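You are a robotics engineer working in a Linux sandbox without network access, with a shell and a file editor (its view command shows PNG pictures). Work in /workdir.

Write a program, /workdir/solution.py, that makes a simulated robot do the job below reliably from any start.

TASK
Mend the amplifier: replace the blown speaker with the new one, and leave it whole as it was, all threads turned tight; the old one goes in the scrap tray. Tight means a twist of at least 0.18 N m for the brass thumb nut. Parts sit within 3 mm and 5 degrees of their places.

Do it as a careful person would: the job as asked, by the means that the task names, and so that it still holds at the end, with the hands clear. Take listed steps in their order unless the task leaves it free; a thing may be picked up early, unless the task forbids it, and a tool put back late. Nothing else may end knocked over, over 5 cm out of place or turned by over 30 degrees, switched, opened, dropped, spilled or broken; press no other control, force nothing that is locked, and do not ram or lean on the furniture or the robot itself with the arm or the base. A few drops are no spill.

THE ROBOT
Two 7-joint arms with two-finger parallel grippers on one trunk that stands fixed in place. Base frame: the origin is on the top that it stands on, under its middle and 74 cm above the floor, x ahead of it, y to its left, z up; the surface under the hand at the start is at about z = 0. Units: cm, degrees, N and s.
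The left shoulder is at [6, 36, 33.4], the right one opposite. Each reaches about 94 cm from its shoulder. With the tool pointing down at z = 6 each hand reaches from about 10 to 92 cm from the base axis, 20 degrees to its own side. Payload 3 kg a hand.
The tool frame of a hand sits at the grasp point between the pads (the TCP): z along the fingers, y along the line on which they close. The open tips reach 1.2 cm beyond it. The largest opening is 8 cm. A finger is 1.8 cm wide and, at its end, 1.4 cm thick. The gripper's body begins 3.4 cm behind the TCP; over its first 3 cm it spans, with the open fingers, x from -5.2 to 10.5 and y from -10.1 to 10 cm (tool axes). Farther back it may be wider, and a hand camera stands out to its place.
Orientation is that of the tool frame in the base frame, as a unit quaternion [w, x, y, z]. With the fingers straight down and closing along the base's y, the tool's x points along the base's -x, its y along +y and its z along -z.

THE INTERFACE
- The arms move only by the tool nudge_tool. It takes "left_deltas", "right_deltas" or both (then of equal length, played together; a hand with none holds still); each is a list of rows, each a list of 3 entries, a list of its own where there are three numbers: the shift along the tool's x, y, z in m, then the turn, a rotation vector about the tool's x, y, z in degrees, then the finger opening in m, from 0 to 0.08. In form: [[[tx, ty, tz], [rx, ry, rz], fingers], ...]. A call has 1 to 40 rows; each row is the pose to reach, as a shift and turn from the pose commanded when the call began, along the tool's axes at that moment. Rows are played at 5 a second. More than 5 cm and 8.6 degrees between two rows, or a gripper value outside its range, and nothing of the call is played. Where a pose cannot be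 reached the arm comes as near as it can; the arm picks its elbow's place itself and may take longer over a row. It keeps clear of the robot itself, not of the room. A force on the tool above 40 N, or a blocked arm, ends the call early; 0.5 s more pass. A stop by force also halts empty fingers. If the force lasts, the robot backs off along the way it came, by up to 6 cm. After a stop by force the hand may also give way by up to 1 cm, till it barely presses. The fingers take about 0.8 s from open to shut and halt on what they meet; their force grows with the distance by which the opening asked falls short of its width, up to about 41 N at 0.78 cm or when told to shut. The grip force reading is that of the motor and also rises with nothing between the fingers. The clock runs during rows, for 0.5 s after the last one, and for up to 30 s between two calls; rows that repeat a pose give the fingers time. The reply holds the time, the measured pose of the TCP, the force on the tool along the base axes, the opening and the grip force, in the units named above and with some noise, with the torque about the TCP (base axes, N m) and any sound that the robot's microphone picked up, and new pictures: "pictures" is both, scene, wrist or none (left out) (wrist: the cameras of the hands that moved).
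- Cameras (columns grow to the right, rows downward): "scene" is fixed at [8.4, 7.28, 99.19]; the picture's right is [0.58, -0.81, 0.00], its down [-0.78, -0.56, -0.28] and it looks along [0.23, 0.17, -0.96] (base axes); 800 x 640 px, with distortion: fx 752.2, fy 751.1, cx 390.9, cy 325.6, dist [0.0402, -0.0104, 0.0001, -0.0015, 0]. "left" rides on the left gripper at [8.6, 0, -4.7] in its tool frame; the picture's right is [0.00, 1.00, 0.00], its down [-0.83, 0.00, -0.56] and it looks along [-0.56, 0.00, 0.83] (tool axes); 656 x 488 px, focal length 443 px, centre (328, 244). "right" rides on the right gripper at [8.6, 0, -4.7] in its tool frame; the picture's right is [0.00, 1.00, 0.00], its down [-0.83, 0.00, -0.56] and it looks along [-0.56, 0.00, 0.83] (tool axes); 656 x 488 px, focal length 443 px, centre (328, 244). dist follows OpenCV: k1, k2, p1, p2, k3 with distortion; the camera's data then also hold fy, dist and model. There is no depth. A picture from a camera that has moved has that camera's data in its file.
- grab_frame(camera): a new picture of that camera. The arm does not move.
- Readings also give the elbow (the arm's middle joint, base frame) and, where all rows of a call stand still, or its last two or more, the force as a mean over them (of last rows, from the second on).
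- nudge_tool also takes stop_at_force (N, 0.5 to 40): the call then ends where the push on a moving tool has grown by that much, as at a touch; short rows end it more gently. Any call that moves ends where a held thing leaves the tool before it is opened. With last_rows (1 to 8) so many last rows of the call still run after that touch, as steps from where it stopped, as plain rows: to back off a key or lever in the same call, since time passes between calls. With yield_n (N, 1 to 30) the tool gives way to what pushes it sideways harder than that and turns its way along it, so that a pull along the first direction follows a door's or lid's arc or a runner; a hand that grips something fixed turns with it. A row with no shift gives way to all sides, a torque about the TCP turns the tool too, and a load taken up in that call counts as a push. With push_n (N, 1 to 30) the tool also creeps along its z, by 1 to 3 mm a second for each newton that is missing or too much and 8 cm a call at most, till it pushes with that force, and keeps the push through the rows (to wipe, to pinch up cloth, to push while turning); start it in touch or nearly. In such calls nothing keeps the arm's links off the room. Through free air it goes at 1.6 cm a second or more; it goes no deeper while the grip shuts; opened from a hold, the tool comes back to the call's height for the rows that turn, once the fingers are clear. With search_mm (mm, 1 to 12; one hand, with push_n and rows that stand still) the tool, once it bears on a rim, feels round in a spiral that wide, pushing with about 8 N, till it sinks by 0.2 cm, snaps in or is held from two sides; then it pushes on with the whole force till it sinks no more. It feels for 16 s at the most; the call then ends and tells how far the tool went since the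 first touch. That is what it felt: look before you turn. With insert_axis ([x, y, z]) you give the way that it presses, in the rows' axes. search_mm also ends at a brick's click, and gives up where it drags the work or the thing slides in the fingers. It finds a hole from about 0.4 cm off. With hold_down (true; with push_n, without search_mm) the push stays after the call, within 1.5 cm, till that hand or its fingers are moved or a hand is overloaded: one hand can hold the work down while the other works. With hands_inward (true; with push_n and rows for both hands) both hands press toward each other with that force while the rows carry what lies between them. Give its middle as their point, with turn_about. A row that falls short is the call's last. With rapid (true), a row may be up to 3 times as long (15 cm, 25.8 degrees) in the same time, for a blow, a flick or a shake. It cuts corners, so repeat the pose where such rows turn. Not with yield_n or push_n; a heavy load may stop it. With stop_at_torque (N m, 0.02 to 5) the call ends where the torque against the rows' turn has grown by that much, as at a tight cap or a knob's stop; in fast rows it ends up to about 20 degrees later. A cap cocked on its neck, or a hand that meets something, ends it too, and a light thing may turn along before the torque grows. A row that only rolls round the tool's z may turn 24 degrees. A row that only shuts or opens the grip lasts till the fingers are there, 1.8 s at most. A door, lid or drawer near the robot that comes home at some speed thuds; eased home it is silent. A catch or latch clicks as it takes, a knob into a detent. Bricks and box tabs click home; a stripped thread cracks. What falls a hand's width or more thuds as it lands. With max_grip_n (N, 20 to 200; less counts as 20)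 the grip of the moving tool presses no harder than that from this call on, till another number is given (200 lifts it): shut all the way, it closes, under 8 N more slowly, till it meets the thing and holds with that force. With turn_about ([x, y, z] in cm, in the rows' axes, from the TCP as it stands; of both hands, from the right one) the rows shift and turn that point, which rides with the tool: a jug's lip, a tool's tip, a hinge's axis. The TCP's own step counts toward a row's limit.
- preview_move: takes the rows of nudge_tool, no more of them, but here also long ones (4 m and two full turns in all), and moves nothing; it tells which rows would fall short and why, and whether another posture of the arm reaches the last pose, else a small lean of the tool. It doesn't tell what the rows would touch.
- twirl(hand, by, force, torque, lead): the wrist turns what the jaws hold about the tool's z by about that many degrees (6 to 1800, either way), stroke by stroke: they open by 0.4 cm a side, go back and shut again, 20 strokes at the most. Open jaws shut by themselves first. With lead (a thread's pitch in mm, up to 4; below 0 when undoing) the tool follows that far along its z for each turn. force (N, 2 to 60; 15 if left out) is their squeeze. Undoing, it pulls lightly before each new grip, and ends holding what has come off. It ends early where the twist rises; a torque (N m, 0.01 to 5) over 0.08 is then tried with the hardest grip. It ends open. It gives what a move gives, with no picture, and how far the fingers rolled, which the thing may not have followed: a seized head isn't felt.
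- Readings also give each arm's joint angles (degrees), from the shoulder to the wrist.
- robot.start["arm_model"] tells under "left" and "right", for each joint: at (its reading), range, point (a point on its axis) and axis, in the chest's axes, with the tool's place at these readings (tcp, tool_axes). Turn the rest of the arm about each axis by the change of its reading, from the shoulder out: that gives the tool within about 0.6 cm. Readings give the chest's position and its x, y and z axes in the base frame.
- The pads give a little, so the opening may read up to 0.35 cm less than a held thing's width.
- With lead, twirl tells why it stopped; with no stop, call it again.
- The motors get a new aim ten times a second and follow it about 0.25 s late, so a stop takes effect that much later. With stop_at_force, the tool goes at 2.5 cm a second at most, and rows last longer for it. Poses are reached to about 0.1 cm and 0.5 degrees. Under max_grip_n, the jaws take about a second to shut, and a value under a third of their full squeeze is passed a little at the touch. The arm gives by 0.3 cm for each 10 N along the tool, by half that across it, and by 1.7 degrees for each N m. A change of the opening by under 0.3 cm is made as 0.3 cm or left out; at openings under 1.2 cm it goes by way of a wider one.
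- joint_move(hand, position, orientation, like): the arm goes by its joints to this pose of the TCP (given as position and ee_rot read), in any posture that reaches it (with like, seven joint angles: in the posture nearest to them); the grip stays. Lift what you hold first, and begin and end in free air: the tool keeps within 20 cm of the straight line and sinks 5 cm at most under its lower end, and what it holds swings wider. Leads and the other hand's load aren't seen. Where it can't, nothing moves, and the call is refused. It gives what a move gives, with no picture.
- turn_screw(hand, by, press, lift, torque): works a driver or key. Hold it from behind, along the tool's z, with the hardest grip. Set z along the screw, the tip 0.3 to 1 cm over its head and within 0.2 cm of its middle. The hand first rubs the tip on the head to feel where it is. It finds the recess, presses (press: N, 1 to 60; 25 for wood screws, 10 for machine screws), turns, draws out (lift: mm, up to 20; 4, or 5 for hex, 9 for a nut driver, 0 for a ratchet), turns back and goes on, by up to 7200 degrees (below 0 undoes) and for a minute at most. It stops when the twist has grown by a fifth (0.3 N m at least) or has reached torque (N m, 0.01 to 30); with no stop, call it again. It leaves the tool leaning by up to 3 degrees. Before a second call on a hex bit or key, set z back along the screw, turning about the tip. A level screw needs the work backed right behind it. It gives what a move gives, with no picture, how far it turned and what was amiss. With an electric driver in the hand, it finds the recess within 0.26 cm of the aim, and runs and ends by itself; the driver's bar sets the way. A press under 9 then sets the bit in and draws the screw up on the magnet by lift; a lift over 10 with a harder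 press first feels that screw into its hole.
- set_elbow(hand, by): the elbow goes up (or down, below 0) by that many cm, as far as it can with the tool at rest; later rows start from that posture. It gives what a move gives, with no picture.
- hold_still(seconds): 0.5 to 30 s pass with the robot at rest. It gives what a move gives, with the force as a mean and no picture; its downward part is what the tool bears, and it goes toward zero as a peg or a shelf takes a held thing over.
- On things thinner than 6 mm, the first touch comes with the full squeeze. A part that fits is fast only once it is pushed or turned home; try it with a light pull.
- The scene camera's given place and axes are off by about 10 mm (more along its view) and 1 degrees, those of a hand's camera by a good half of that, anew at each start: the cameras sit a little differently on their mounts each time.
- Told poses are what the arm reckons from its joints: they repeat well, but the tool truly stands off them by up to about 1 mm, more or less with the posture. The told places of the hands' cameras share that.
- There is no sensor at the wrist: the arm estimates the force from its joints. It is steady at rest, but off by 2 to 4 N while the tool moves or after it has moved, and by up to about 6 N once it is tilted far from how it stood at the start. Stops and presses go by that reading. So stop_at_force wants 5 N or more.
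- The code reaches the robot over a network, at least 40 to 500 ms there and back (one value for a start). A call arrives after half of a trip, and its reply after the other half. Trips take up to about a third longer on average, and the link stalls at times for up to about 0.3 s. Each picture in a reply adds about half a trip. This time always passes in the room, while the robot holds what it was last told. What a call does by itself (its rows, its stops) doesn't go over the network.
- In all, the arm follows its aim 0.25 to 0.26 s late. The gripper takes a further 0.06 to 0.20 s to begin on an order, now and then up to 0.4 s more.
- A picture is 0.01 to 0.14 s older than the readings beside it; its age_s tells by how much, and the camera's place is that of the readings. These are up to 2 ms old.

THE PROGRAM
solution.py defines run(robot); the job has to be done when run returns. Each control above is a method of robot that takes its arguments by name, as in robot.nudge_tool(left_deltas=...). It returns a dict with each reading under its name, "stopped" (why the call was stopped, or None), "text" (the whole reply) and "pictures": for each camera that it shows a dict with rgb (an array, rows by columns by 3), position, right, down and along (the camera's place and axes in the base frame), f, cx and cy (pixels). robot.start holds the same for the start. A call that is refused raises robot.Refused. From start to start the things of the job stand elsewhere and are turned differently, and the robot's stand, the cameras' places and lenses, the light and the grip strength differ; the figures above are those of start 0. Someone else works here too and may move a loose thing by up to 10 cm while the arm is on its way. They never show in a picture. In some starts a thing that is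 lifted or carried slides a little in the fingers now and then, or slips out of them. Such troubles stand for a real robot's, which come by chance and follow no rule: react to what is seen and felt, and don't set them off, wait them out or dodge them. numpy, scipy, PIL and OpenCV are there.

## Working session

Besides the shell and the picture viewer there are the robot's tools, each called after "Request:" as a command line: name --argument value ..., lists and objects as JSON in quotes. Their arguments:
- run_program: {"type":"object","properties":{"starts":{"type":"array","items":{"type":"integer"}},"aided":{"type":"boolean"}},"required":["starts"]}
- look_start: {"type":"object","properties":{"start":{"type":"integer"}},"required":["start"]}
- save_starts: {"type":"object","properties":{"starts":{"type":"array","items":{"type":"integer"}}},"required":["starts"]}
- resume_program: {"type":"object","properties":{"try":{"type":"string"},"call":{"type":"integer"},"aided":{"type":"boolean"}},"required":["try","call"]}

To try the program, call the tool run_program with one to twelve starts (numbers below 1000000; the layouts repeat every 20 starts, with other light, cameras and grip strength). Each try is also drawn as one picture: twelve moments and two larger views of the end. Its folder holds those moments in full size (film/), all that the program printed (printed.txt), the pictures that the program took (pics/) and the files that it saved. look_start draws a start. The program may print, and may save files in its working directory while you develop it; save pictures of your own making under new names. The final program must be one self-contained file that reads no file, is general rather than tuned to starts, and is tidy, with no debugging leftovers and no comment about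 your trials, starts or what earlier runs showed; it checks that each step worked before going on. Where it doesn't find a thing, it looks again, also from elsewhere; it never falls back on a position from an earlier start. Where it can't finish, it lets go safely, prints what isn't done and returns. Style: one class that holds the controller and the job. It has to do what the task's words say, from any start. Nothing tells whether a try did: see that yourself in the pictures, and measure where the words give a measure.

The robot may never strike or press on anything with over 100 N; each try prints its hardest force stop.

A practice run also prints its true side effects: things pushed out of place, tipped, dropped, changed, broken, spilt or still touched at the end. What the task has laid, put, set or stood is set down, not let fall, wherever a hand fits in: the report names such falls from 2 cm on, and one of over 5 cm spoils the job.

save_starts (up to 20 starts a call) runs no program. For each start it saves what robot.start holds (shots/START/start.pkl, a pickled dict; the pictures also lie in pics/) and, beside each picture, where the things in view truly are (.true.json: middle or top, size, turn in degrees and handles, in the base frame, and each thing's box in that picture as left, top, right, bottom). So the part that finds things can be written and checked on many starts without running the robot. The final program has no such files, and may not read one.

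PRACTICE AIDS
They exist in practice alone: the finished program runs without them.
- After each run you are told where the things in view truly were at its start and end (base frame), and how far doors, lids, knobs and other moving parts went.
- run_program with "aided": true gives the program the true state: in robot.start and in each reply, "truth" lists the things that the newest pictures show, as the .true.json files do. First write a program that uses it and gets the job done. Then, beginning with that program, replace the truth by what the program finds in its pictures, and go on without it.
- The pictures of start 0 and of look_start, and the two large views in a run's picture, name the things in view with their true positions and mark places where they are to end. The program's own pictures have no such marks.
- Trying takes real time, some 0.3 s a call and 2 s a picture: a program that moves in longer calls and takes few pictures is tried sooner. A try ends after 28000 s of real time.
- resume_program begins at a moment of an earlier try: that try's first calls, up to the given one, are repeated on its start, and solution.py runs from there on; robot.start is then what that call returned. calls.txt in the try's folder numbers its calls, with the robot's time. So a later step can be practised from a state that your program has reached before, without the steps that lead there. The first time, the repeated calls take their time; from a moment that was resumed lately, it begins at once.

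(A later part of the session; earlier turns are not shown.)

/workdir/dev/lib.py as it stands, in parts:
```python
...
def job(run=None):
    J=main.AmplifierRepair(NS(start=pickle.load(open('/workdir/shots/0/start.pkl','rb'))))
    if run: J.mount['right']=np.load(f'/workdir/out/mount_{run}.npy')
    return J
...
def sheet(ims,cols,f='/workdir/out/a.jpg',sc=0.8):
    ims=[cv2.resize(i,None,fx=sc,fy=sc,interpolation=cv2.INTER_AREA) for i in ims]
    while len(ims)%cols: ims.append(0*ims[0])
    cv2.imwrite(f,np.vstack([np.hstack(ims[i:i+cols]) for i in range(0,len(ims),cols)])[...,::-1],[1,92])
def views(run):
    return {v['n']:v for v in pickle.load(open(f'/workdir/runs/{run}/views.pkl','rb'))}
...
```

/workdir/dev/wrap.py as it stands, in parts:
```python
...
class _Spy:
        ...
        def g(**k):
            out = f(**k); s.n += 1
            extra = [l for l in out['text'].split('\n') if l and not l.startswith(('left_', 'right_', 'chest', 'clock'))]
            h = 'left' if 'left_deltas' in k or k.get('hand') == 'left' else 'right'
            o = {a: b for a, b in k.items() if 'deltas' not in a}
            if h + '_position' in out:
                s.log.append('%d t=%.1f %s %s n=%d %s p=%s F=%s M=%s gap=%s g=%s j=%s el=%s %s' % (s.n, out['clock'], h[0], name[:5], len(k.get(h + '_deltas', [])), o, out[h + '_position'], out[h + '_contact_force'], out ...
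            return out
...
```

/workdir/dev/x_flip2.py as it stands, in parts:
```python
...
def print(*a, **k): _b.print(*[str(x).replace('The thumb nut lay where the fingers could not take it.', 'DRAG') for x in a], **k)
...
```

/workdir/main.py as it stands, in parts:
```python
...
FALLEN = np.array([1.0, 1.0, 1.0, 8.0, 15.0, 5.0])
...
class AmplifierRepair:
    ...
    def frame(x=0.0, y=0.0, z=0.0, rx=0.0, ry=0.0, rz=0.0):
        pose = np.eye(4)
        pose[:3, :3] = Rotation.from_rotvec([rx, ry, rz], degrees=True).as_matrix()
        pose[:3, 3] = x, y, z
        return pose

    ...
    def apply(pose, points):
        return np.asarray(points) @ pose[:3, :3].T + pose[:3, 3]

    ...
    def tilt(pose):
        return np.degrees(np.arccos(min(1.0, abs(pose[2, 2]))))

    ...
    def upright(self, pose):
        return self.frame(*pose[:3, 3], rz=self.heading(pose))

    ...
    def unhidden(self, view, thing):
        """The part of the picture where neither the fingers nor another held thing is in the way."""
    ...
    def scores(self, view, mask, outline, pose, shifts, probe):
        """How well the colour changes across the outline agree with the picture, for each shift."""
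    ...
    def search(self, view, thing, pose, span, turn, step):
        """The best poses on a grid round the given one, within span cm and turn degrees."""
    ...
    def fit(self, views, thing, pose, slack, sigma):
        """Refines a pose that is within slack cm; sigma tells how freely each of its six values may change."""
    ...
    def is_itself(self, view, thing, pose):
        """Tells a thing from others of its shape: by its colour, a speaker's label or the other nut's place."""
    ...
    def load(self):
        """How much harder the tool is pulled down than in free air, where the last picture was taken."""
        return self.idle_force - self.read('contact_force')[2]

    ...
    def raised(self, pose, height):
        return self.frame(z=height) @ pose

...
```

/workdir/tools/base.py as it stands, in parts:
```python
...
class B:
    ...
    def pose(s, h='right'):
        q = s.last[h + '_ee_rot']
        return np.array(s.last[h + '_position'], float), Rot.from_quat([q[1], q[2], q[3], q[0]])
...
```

Request:
run_program --starts '[2,4,9,12,21,39]' --aided true

```text
start 2: the program ran to its end; ended at 444 s after 185 calls; force stops 0; side effects: none; picture: runs/048_start2/film.png
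truly, at the start (base frame, cm): new speaker middle [33.7, 50.0, 3.4], turned -79.0 degrees; clamp bar middle [30.0, 19.0, 7.6], turned -90.0 degrees; brass thumb nut middle [30.0, 25.8, 8.6], turned -90.0 degrees; brass thumb nut middle [30.0, 12.2, 8.6], turned -90.0 degrees; blown speaker middle [30.4, 19.0, 4.6], turned -90.0 degrees; scrap tray top [37.0, -3.2, 1.3], turned -90.0 degrees; speaker change leaflet middle [60.4, 19.5, 13.3], turned -90.0 degrees; blue pedal lead middle [31.4, 65.3, 0.4]; scrap tray middle [37.0, -3.2, 2.0], turned -90.0 degrees; blue patch plug middle [20.5, 63.2, 0.7], turned -90.0 degrees; red pedal lead middle [31.4, 73.7, 0.4]; practice amplifier cabinet middle [32.6, 19.0, 4.9], turned -90.0 degrees; amplifier work board middle [32.0, 19.0, 0.5], turned -90.0 degrees; drum pad set volume knob middle [81.1, -7.0, 8.4], turned to 0.0 degrees (shut 0.0, open 270.0)
truly, at the end (base frame, cm): new speaker middle [33.7, 50.0, 3.4], turned -79.0 degrees; clamp bar middle [20.1, -2.2, 1.4], turned -90.0 degrees; brass thumb nut middle [24.2, -9.1, 1.5], turned 119.0 degrees; brass thumb nut middle [26.2, -5.1, 1.5], turned -172.0 degrees; blown speaker middle [33.3, 24.3, 5.6], turned 125.0 degrees; scrap tray top [37.0, -3.2, 1.3], turned -90.0 degrees; yellow pedal lead middle [31.4, -27.3, 0.4]; blue pedal lead middle [31.4, 65.3, 0.4]; red pedal lead middle [31.4, 73.7, 0.4]; scrap tray middle [37.0, -3.2, 2.0], turned -90.0 degrees; yellow patch plug middle [20.5, -25.2, 0.7], turned -90.0 degrees
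truly, parts that move: drum pad set volume knob turns from 0 (shut) to 270 (open) degrees: 0 at the start, 0 to 0 on the way, 0 at the end
slip at [31.  10.7 15.9] 161: The blown speaker slipped out of the fingers.
landed [([33.7, 50.0, 3.4], -79.0, 0), ([33.3, 24.3, 5.6], 125.0, 109)]
180: the blown speaker was not found 180
cpu 72

start 4: the program ran to its end; ended at 579 s after 255 calls; force stops 0; side effects: none; picture: runs/048_start4/film.png
truly, at the start (base frame, cm): new speaker middle [28.9, 44.7, 3.4], turned -159.0 degrees; clamp bar middle [30.0, 19.0, 7.6], turned -90.0 degrees; brass thumb nut middle [30.0, 25.8, 8.6], turned -90.0 degrees; brass thumb nut middle [30.0, 12.2, 8.6], turned -90.0 degrees; blown speaker middle [30.4, 19.0, 4.6], turned -90.0 degrees; scrap tray top [37.0, -3.2, 1.3], turned -90.0 degrees; speaker change leaflet middle [60.3, 6.8, 13.3], turned -90.0 degrees; scrap tray middle [37.0, -3.2, 2.0], turned -90.0 degrees; blue pedal lead middle [31.4, 65.3, 0.4]; practice amplifier cabinet middle [32.6, 19.0, 4.9], turned -90.0 degrees; snare pad middle [95.0, 12.0, 8.5], slid to -0.0 (shut 0.0, open 0.3); red pedal lead middle [31.4, 73.7, 0.4]
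truly, at the end (base frame, cm): new speaker middle [36.6, 43.5, 3.4], turned -73.0 degrees; clamp bar middle [19.9, -1.0, 1.4], turned -90.0 degrees; brass thumb nut middle [24.0, -8.0, 1.5], turned 128.0 degrees; brass thumb nut middle [26.0, -4.1, 1.5], turned -171.0 degrees; blown speaker middle [37.2, -3.5, 3.8], turned -152.0 degrees; scrap tray top [37.0, -3.2, 1.3], turned -90.0 degrees; yellow pedal lead middle [31.4, -27.3, 0.4]; blue pedal lead middle [31.4, 65.3, 0.4]; red pedal lead middle [31.4, 73.7, 0.4]; blue patch plug middle [20.5, 63.2, 0.7], turned -90.0 degrees; scrap tray middle [37.0, -3.2, 2.0], turned -90.0 degrees
truly, parts that move: snare pad slides from 0 (shut) to 3 (open) mm: -0 at the start, -0 to -0 on the way, -0 at the end
slip at [32.6 -5.8 16.8] 159: The blown speaker slipped out of the fingers.
landed [([28.9, 44.7, 3.4], -159.0, 0), ([35.7, -4.8, 3.8], -162.0, 0)]
slip at [35.2 33.2 15.5] 224: The new speaker slipped out of the fingers.
landed [([36.6, 43.5, 3.4], -73.0, 180), ([37.2, -3.5, 3.8], -152.0, 0)]
250: the new speaker was not found 250
cpu 82

start 9: the program ran to its end; ended at 446 s after 184 calls; force stops 0; side effects: sp old was dropped, not set down; picture: runs/048_start9/film.png
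truly, at the start (base frame, cm): new speaker middle [41.6, 47.3, 3.4], turned -98.0 degrees; clamp bar middle [30.0, 19.0, 7.6], turned -90.0 degrees; brass thumb nut middle [30.0, 25.8, 8.6], turned -90.0 degrees; brass thumb nut middle [30.0, 12.2, 8.6], turned -90.0 degrees; blown speaker middle [30.4, 19.0, 4.6], turned -90.0 degrees; scrap tray top [37.0, -3.2, 1.3], turned -90.0 degrees; drum pad set volume knob middle [81.1, -7.0, 8.4], turned to 0.0 degrees (shut 0.0, open 270.0); speaker change leaflet middle [59.8, 20.3, 13.3], turned -89.0 degrees; practice amplifier cabinet middle [32.7, 19.0, 4.9], turned -90.0 degrees; drum pad set power switch middle [80.6, -22.0, 9.0], turned to -0.0 degrees (shut 0.0, open 36.0); amplifier work board middle [32.0, 19.0, 0.5], turned -90.0 degrees; drum pad set middle [93.0, -3.0, 4.8], turned -90.0 degrees; snare pad middle [95.0, 12.0, 8.5], slid to -0.0 (shut 0.0, open 0.3); tom pad middle [98.5, -4.5, 8.5], slid to -0.0 (shut 0.0, open 0.3); blue pedal lead middle [31.4, 65.3, 0.4]; scrap tray middle [37.0, -3.2, 2.0], turned -90.0 degrees
truly, at the end (base frame, cm): new speaker middle [41.6, 47.3, 3.4], turned -98.0 degrees; clamp bar middle [19.9, -1.9, 1.4], turned -90.0 degrees; brass thumb nut middle [23.8, -9.1, 1.5], turned 107.0 degrees; brass thumb nut middle [26.0, -5.0, 1.5], turned -172.0 degrees; blown speaker middle [34.2, -5.6, 4.7], turned -92.0 degrees; scrap tray top [37.0, -3.2, 1.3], turned -90.0 degrees; blue pedal lead middle [31.4, 65.3, 0.4]; yellow pedal lead middle [31.4, -27.3, 0.4]; red pedal lead middle [31.4, 73.7, 0.4]; green pedal lead middle [31.4, -35.7, 0.4]; blue patch plug middle [20.5, 63.2, 0.7], turned -90.0 degrees; yellow patch plug middle [20.5, -25.2, 0.7], turned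 -90.0 degrees; scrap tray middle [37.0, -3.2, 2.0], turned -90.0 degrees; blue patch plug middle [20.5, 67.4, 0.7], turned -90.0 degrees; yellow patch plug middle [20.5, -29.4, 0.7], turned -90.0 degrees; green patch plug middle [20.5, -33.6, 0.7], turned -90.0 degrees
truly, parts that move: drum pad set volume knob turns from 0 (shut) to 270 (open) degrees: 0 at the start, 0 to 0 on the way, 0 at the end; drum pad set power switch turns from 0 (shut) to 36 (open) degrees: -0 at the start, -0 to -0 on the way, -0 at the end; snare pad slides from 0 (shut) to 3 (open) mm: -0 at the start, -0 to -0 on the way, -0 at the end; tom pad slides from 0 (shut) to 3 (open) mm: -0 at the start, -0 to -0 on the way, -0 at the end; cymbal pad slides from 0 (shut) to 3 (open) mm: -0 at the start, -0 to -0 on the way, -0 at the end
slip at [32.4 -5.7 16.7] 161: The blown speaker slipped out of the fingers.
landed [([41.6, 47.3, 3.4], -98.0, 0), ([34.2, -5.6, 4.7], -92.0, 11)]
180: the blown speaker was not found 180
cpu 72

start 12: the program ran to its end; ended at 427 s after 187 calls; force stops 0; side effects: none; picture: runs/048_start12/film.png
truly, at the start (base frame, cm): new speaker middle [30.4, 45.4, 3.4], turned 156.0 degrees; clamp bar middle [30.0, 19.0, 7.6], turned -90.0 degrees; brass thumb nut middle [30.0, 25.8, 8.6], turned -90.0 degrees; brass thumb nut middle [30.0, 12.2, 8.6], turned -90.0 degrees; blown speaker middle [30.4, 19.0, 4.6], turned -90.0 degrees; scrap tray top [37.0, -3.2, 1.3], turned -90.0 degrees; speaker change leaflet middle [59.7, 16.6, 13.3], turned -91.0 degrees; drum pad set volume knob middle [81.1, -7.0, 8.4], turned to 0.0 degrees (shut 0.0, open 270.0); scrap tray middle [37.0, -3.2, 2.0], turned -90.0 degrees; practice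 amplifier cabinet middle [32.7, 19.0, 4.9], turned -90.0 degrees; amplifier work board middle [32.0, 19.0, 0.5], turned -90.0 degrees; blue pedal lead middle [31.4, 65.3, 0.4]; blue patch plug middle [20.5, 63.2, 0.7], turned -90.0 degrees; drum pad set middle [93.0, -3.0, 4.8], turned -90.0 degrees; blue patch plug middle [20.5, 67.4, 0.7], turned -90.0 degrees
truly, at the end (base frame, cm): new speaker middle [30.4, 45.4, 3.4], turned 156.0 degrees; clamp bar middle [19.8, -0.9, 1.4], turned -90.0 degrees; brass thumb nut middle [23.8, -8.0, 1.5], turned 87.0 degrees; brass thumb nut middle [25.9, -4.0, 1.5], turned -171.0 degrees; blown speaker middle [37.7, -5.4, 3.8], turned 154.0 degrees; scrap tray top [37.0, -3.2, 1.3], turned -90.0 degrees; yellow pedal lead middle [31.4, -27.3, 0.4]; blue pedal lead middle [31.4, 65.3, 0.4]; red pedal lead middle [31.4, 73.7, 0.4]; scrap tray middle [37.0, -3.2, 2.0], turned -90.0 degrees
truly, parts that move: drum pad set volume knob turns from 0 (shut) to 270 (open) degrees: 0 at the start, 0 to 0 on the way, 0 at the end
slip at [31.3  5.3 16.2] 163: The blown speaker slipped out of the fingers.
landed [([30.4, 45.4, 3.4], 156.0, 0), ([37.7, -5.4, 3.8], 154.0, 180)]
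182: the blown speaker was not found 182
cpu 71

start 21: the program ran to its end; ended at 480 s after 184 calls; force stops 0; side effects: sp old was dropped, not set down; picture: runs/048_start21/film.png
truly, at the start (base frame, cm): new speaker middle [26.7, 39.3, 3.4], turned 155.0 degrees; clamp bar middle [30.0, 19.0, 7.6], turned -90.0 degrees; brass thumb nut middle [30.0, 25.8, 8.6], turned -90.0 degrees; brass thumb nut middle [30.0, 12.2, 8.6], turned -90.0 degrees; blown speaker middle [30.4, 19.0, 4.6], turned -90.0 degrees; scrap tray top [37.0, -3.2, 1.3], turned -90.0 degrees; speaker change leaflet middle [60.9, 12.7, 13.3], turned -88.0 degrees; drum pad set volume knob middle [81.1, -7.0, 8.4], turned to 0.0 degrees (shut 0.0, open 270.0); drum pad set power switch middle [80.6, -22.0, 9.0], turned to -0.0 degrees (shut 0.0, open 36.0); blue pedal lead middle [31.4, 65.3, 0.4]; drum pad set middle [93.0, -3.0, 4.8], turned -90.0 degrees; snare pad middle [95.0, 12.0, 8.5], slid to -0.0 (shut 0.0, open 0.3); scrap tray middle [37.0, -3.2, 2.0], turned -90.0 degrees; tom pad middle [98.5, -4.5, 8.5], slid to -0.0 (shut 0.0, open 0.3); red pedal lead middle [31.4, 73.7, 0.4]
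truly, at the end (base frame, cm): new speaker middle [26.8, 39.3, 3.4], turned 155.0 degrees; clamp bar middle [20.1, -0.9, 1.4], turned -90.0 degrees; brass thumb nut middle [24.1, -8.0, 1.5], turned 88.0 degrees; brass thumb nut middle [26.2, -4.1, 1.5], turned -172.0 degrees; blown speaker middle [33.8, -4.4, 4.7], turned -92.0 degrees; scrap tray top [37.0, -3.2, 1.3], turned -90.0 degrees; yellow pedal lead middle [31.4, -27.3, 0.4]; blue pedal lead middle [31.4, 65.3, 0.4]; red pedal lead middle [31.4, 73.7, 0.4]; green pedal lead middle [31.4, -35.7, 0.4]; yellow patch plug middle [20.5, -25.2, 0.7], turned -90.0 degrees; scrap tray middle [37.0, -3.2, 2.0], turned -90.0 degrees; yellow patch plug middle [20.5, -29.4, 0.7], turned -90.0 degrees; green patch plug middle [20.5, -33.6, 0.7], turned -90.0 degrees; green patch plug middle [20.5, -37.8, 0.7], turned -90.0 degrees
truly, parts that move: drum pad set volume knob turns from 0 (shut) to 270 (open) degrees: 0 at the start, 0 to 0 on the way, 0 at the end; drum pad set power switch turns from 0 (shut) to 36 (open) degrees: -0 at the start, -0 to -0 on the way, -0 at the end; snare pad slides from 0 (shut) to 3 (open) mm: -0 at the start, -0 to -0 on the way, -0 at the end; tom pad slides from 0 (shut) to 3 (open) mm: -0 at the start, -0 to -0 on the way, -0 at the end
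slip at [32.8 -5.9 16.8] 161: The blown speaker slipped out of the fingers.
landed [([26.8, 39.3, 3.4], 155.0, 0), ([33.8, -4.4, 4.7], -92.0, 12)]
180: the blown speaker was not found 180
cpu 69

start 39: the program ran to its end; ended at 782 s after 370 calls; force stops 0; side effects: sp old was dropped, not set down; picture: runs/048_start39/film.png
truly, at the start (base frame, cm): new speaker middle [39.2, 46.4, 3.4], turned 0.0 degrees; clamp bar middle [30.0, 19.0, 7.6], turned -90.0 degrees; brass thumb nut middle [30.0, 25.8, 8.6], turned -90.0 degrees; brass thumb nut middle [30.0, 12.2, 8.6], turned -90.0 degrees; blown speaker middle [30.4, 19.0, 4.6], turned -90.0 degrees; scrap tray top [37.0, -3.2, 1.3], turned -90.0 degrees; speaker change leaflet middle [59.1, 19.2, 13.3], turned -89.0 degrees; scrap tray middle [37.0, -3.2, 2.0], turned -90.0 degrees; practice amplifier cabinet middle [32.6, 19.0, 4.9], turned -90.0 degrees; blue pedal lead middle [31.4, 65.3, 0.4]; amplifier work board middle [32.0, 19.0, 0.5], turned -90.0 degrees; red pedal lead middle [31.4, 73.7, 0.4]; blue patch plug middle [20.5, 67.4, 0.7], turned -90.0 degrees; red patch plug middle [20.5, 71.6, 0.7], turned -90.0 degrees; drum pad set volume knob middle [81.1, -7.0, 8.4], turned to 0.0 degrees (shut 0.0, open 270.0); red patch plug middle [20.5, 75.8, 0.7], turned -90.0 degrees
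truly, at the end (base frame, cm): new speaker middle [30.9, 20.1, 6.5], turned -45.0 degrees; clamp bar middle [20.0, -1.1, 1.4], turned -90.0 degrees; brass thumb nut middle [24.2, -7.9, 1.5], turned 129.0 degrees; brass thumb nut middle [26.0, -4.1, 1.5], turned -156.0 degrees; blown speaker middle [37.4, -3.2, 3.8], turned -86.0 degrees; scrap tray top [37.0, -3.2, 1.3], turned -90.0 degrees; yellow pedal lead middle [31.4, -27.3, 0.4]; blue pedal lead middle [31.4, 65.3, 0.4]; green pedal lead middle [31.4, -35.7, 0.4]; red pedal lead middle [31.4, 73.7, 0.4]; yellow patch plug middle [20.5, -25.2, 0.7], turned -90.0 degrees; blue patch plug middle [20.5, 63.2, 0.7], turned -90.0 degrees; scrap tray middle [37.0, -3.2, 2.0], turned -90.0 degrees; yellow patch plug middle [20.5, -29.4, 0.7], turned -90.0 degrees; blue patch plug middle [20.5, 67.4, 0.7], turned -90.0 degrees; green patch plug middle [20.5, -33.6, 0.7], turned -90.0 degrees
truly, parts that move: drum pad set volume knob turns from 0 (shut) to 270 (open) degrees: 0 at the start, 0 to 0 on the way, 0 at the end
slip at [32.2  2.  16.3] 159: The blown speaker slipped out of the fingers.
landed [([39.2, 46.4, 3.4], 0.0, 0), ([37.5, -4.8, 3.8], -97.0, 0)]
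slip at [37.7 41.4 15.6] 208: The new speaker slipped out of the fingers.
landed [([37.9, 42.3, 3.4], -13.0, 0), ([37.4, -3.2, 3.8], -86.0, 0)]
231: The new speaker is not where it was.
   seated 270
295: The new speaker slipped out of the fingers.
slip at [40.9 38.   6.1] landed [([30.5, 18.9, 12.4], -90.0, 0), ([37.4, -3.2, 3.8], -86.0, 0)]
   seated 320
slip at [34.2 26.1 15.6] 347: The new speaker slipped out of the fingers.
landed [([30.9, 20.1, 6.5], -45.0, 36), ([37.4, -3.2, 3.8], -86.0, 0)]
366: the new speaker was not found 366
cpu 101
```

```bash
cd /workdir/dev; python - <<'E'
from lib import *
ims=[]
for run,n in (('048_start9',161),('048_start39',347),('048_start2',161),('048_start12',163),('048_start4',224),('048_start21',161)):
    V=views(run); k=min(m for m in V if m>n); print(run,[m for m in V if m>n])
    ims.append(cv2.imdecode(V[k]['png'],1))
sheet(ims,3,sc=0.62)
E
```

```text
048_start9 [164, 166, 168, 170, 172, 174, 176, 178, 180]
048_start39 [350, 352, 354, 356, 358, 360, 362, 364, 366]
048_start2 [164, 166, 168, 170, 172, 174, 176, 178, 180]
048_start12 [166, 168, 170, 172, 174, 176, 178, 180, 182]
048_start4 [229, 231, 233, 235, 237, 239, 241, 246, 248, 250]
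048_start21 [164, 166, 168, 170, 172, 174, 176, 178, 180]
```

View /workdir/out/a.jpg

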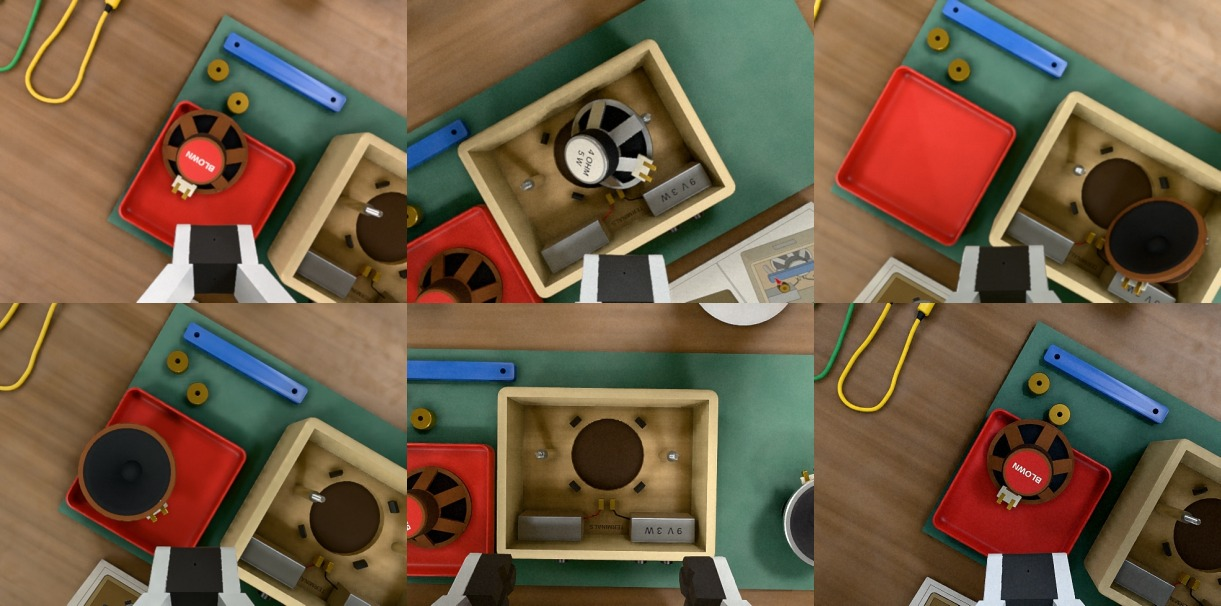

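```bash
cd /workdir/dev; cat > t_lean.py <<'E'
from lib import *
from main import *
def spot_leaning(self, view, speaker, guess):
    cap = SimpleNamespace(**{**vars(speaker), 'sketch': speaker.outline[:36], 'period': 0})
    slants = [self.frame(z=5) @ self.frame(rx=s*np.cos(a), ry=s*np.sin(a)) @ self.frame(z=-5) for s,n in ((12,6),(24,10),(36,14)) for a in np.linspace(0,2*np.pi,n,endpoint=False)]
    mask=self.unhidden(view,speaker); fits=[]
    for rough in self.search(view, cap, self.raised(guess, 1.5), 30, 0, 0.4):
        poses=[self.search(view, speaker, rough @ s, 0.8, 30, 0.4)[0] for s in slants]
        sc=[self.scores(view,mask,speaker.outline,p,np.zeros((1,3)),0.28)[0] for p in poses]
        for i in np.argsort(sc)[-3:]:
            f=self.fit([view],speaker,poses[i],0.5,FALLEN); f=self.fit([view],speaker,f.pose,0.25,FALLEN)
            if self.is_itself(view,speaker,f.pose): fits.append(f)
    return max(fits,key=lambda f:f.share,default=None)
for run,n,w in (('048_start9',161,'old'),('048_start39',347,'new'),('048_start21',161,'old'),('048_start2',161,'old'),('048_start4',224,'new')):
    J=job(); V=views(run)
    for k in [m for m in V if m>n][:9:2 if run in('048_start2','048_start4') else 1][:6]:
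        v=load(J,V[k]); th=getattr(J,w); J.board=None; g=J.upright(th.pose); g[2,3]=J.level; t=time.time()
        f=spot_leaning(J,v,th,g)
        tr=[(t_['centre'],t_['yaw'],t_['tilt']) for t_ in V[k]['truth'] if t_['name'][:3]==dict(old='blo',new='new')[w]]
        print(run[4:],k,'%.1fs'%(time.time()-t),f and ('%.2f'%f.share,J.apply(f.pose,(0,0,2.5)).round(1),f.pose[:3,2].round(2),round(J.tilt(f.pose))),tr if k<n+6 else '')
E
python t_lean.py
```

```text
start9 164 1.3s ('0.93', array([33.7, -5.6,  4.8]), array([ 0.19, -0.  ,  0.98]), 11) [([34.2, -5.6, 4.7], -92.0, 11)]
start9 166 1.4s ('0.94', array([33.7, -5.6,  4.7]), array([0.2 , 0.01, 0.98]), 11) [([34.2, -5.6, 4.7], -92.0, 11)]
start9 168 1.3s ('0.91', array([33.8, -5.6,  4.7]), array([ 0.2 , -0.01,  0.98]), 11) 
start9 170 1.3s ('0.86', array([33.6, -5.8,  4.5]), array([0.19, 0.01, 0.98]), 11) 
start9 172 1.4s ('0.32', array([30.9, -0.1,  4.7]), array([-0.19, -0.02,  0.98]), 11) 
start9 174 1.3s ('0.86', array([33.6, -5.6,  4.6]), array([0.19, 0.01, 0.98]), 11) 
start39 350 1.3s ('0.77', array([30.6, 19.9,  6.3]), array([ 0.02, -0.59,  0.81]), 36) [([30.9, 20.1, 6.5], -45.0, 36)]
start39 352 1.4s ('0.82', array([30.5, 19.8,  6. ]), array([ 0.03, -0.58,  0.81]), 36) [([30.9, 20.1, 6.5], -45.0, 36)]
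start39 354 1.4s ('0.92', array([30.6, 19.9,  6.3]), array([ 0.03, -0.58,  0.81]), 36) 
start39 356 1.4s ('0.81', array([30.6, 19.9,  6.2]), array([ 0.02, -0.58,  0.82]), 35) 
start39 358 1.4s ('0.81', array([30.6, 19.8,  6.1]), array([ 0.02, -0.58,  0.81]), 36) 
start39 360 1.3s ('0.74', array([30.5, 19.6,  5.9]), array([ 0.02, -0.58,  0.81]), 36) 
start21 164 1.3s ('0.97', array([33.3, -4.4,  4.9]), array([0.2 , 0.  , 0.98]), 12) [([33.8, -4.4, 4.7], -92.0, 12)]
start21 166 1.3s ('0.94', array([33.4, -4.4,  4.9]), array([0.21, 0.01, 0.98]), 12) [([33.8, -4.4, 4.7], -92.0, 12)]
start21 168 1.3s ('0.93', array([33.3, -4.4,  4.8]), array([ 0.21, -0.  ,  0.98]), 12) 
start21 170 1.3s ('0.83', array([33.5, -4.5,  4.7]), array([0.18, 0.04, 0.98]), 11) 
start21 172 1.4s ('0.89', array([33.4, -4.3,  4.8]), array([0.17, 0.  , 0.99]), 10) 
start21 174 1.3s ('0.85', array([33.4, -4.4,  4.8]), array([0.19, 0.03, 0.98]), 11) 
start2 164 1.3s None [([33.3, 24.3, 5.6], 125.0, 109)]
start2 168 1.4s None 
start2 172 1.4s ('0.18', array([31.2,  2.6,  5.1]), array([-0.21, -0.05,  0.98]), 12) 
start2 176 1.3s None 
start2 180 1.2s None 
start4 229 1.3s ('0.29', array([33. , 24.7,  5.8]), array([ 0.04, -0.2 ,  0.98]), 12) [([36.6, 43.5, 3.4], -73.0, 180)]
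start4 233 1.3s ('0.31', array([52.5, 15.3,  5.4]), array([-0.24,  0.29,  0.93]), 22) 
start4 237 1.3s ('0.29', array([51.2,  8.4,  5.8]), array([-0.07, -0.03,  1.  ]), 4) 
start4 241 1.3s ('0.28', array([52.2, 27.6,  5.2]), array([-0.64, -0.28,  0.72]), 44) 
start4 248 1.3s ('0.32', array([25.2, 27.8,  5.4]), array([-0.6 ,  0.11,  0.79]), 38) 
```

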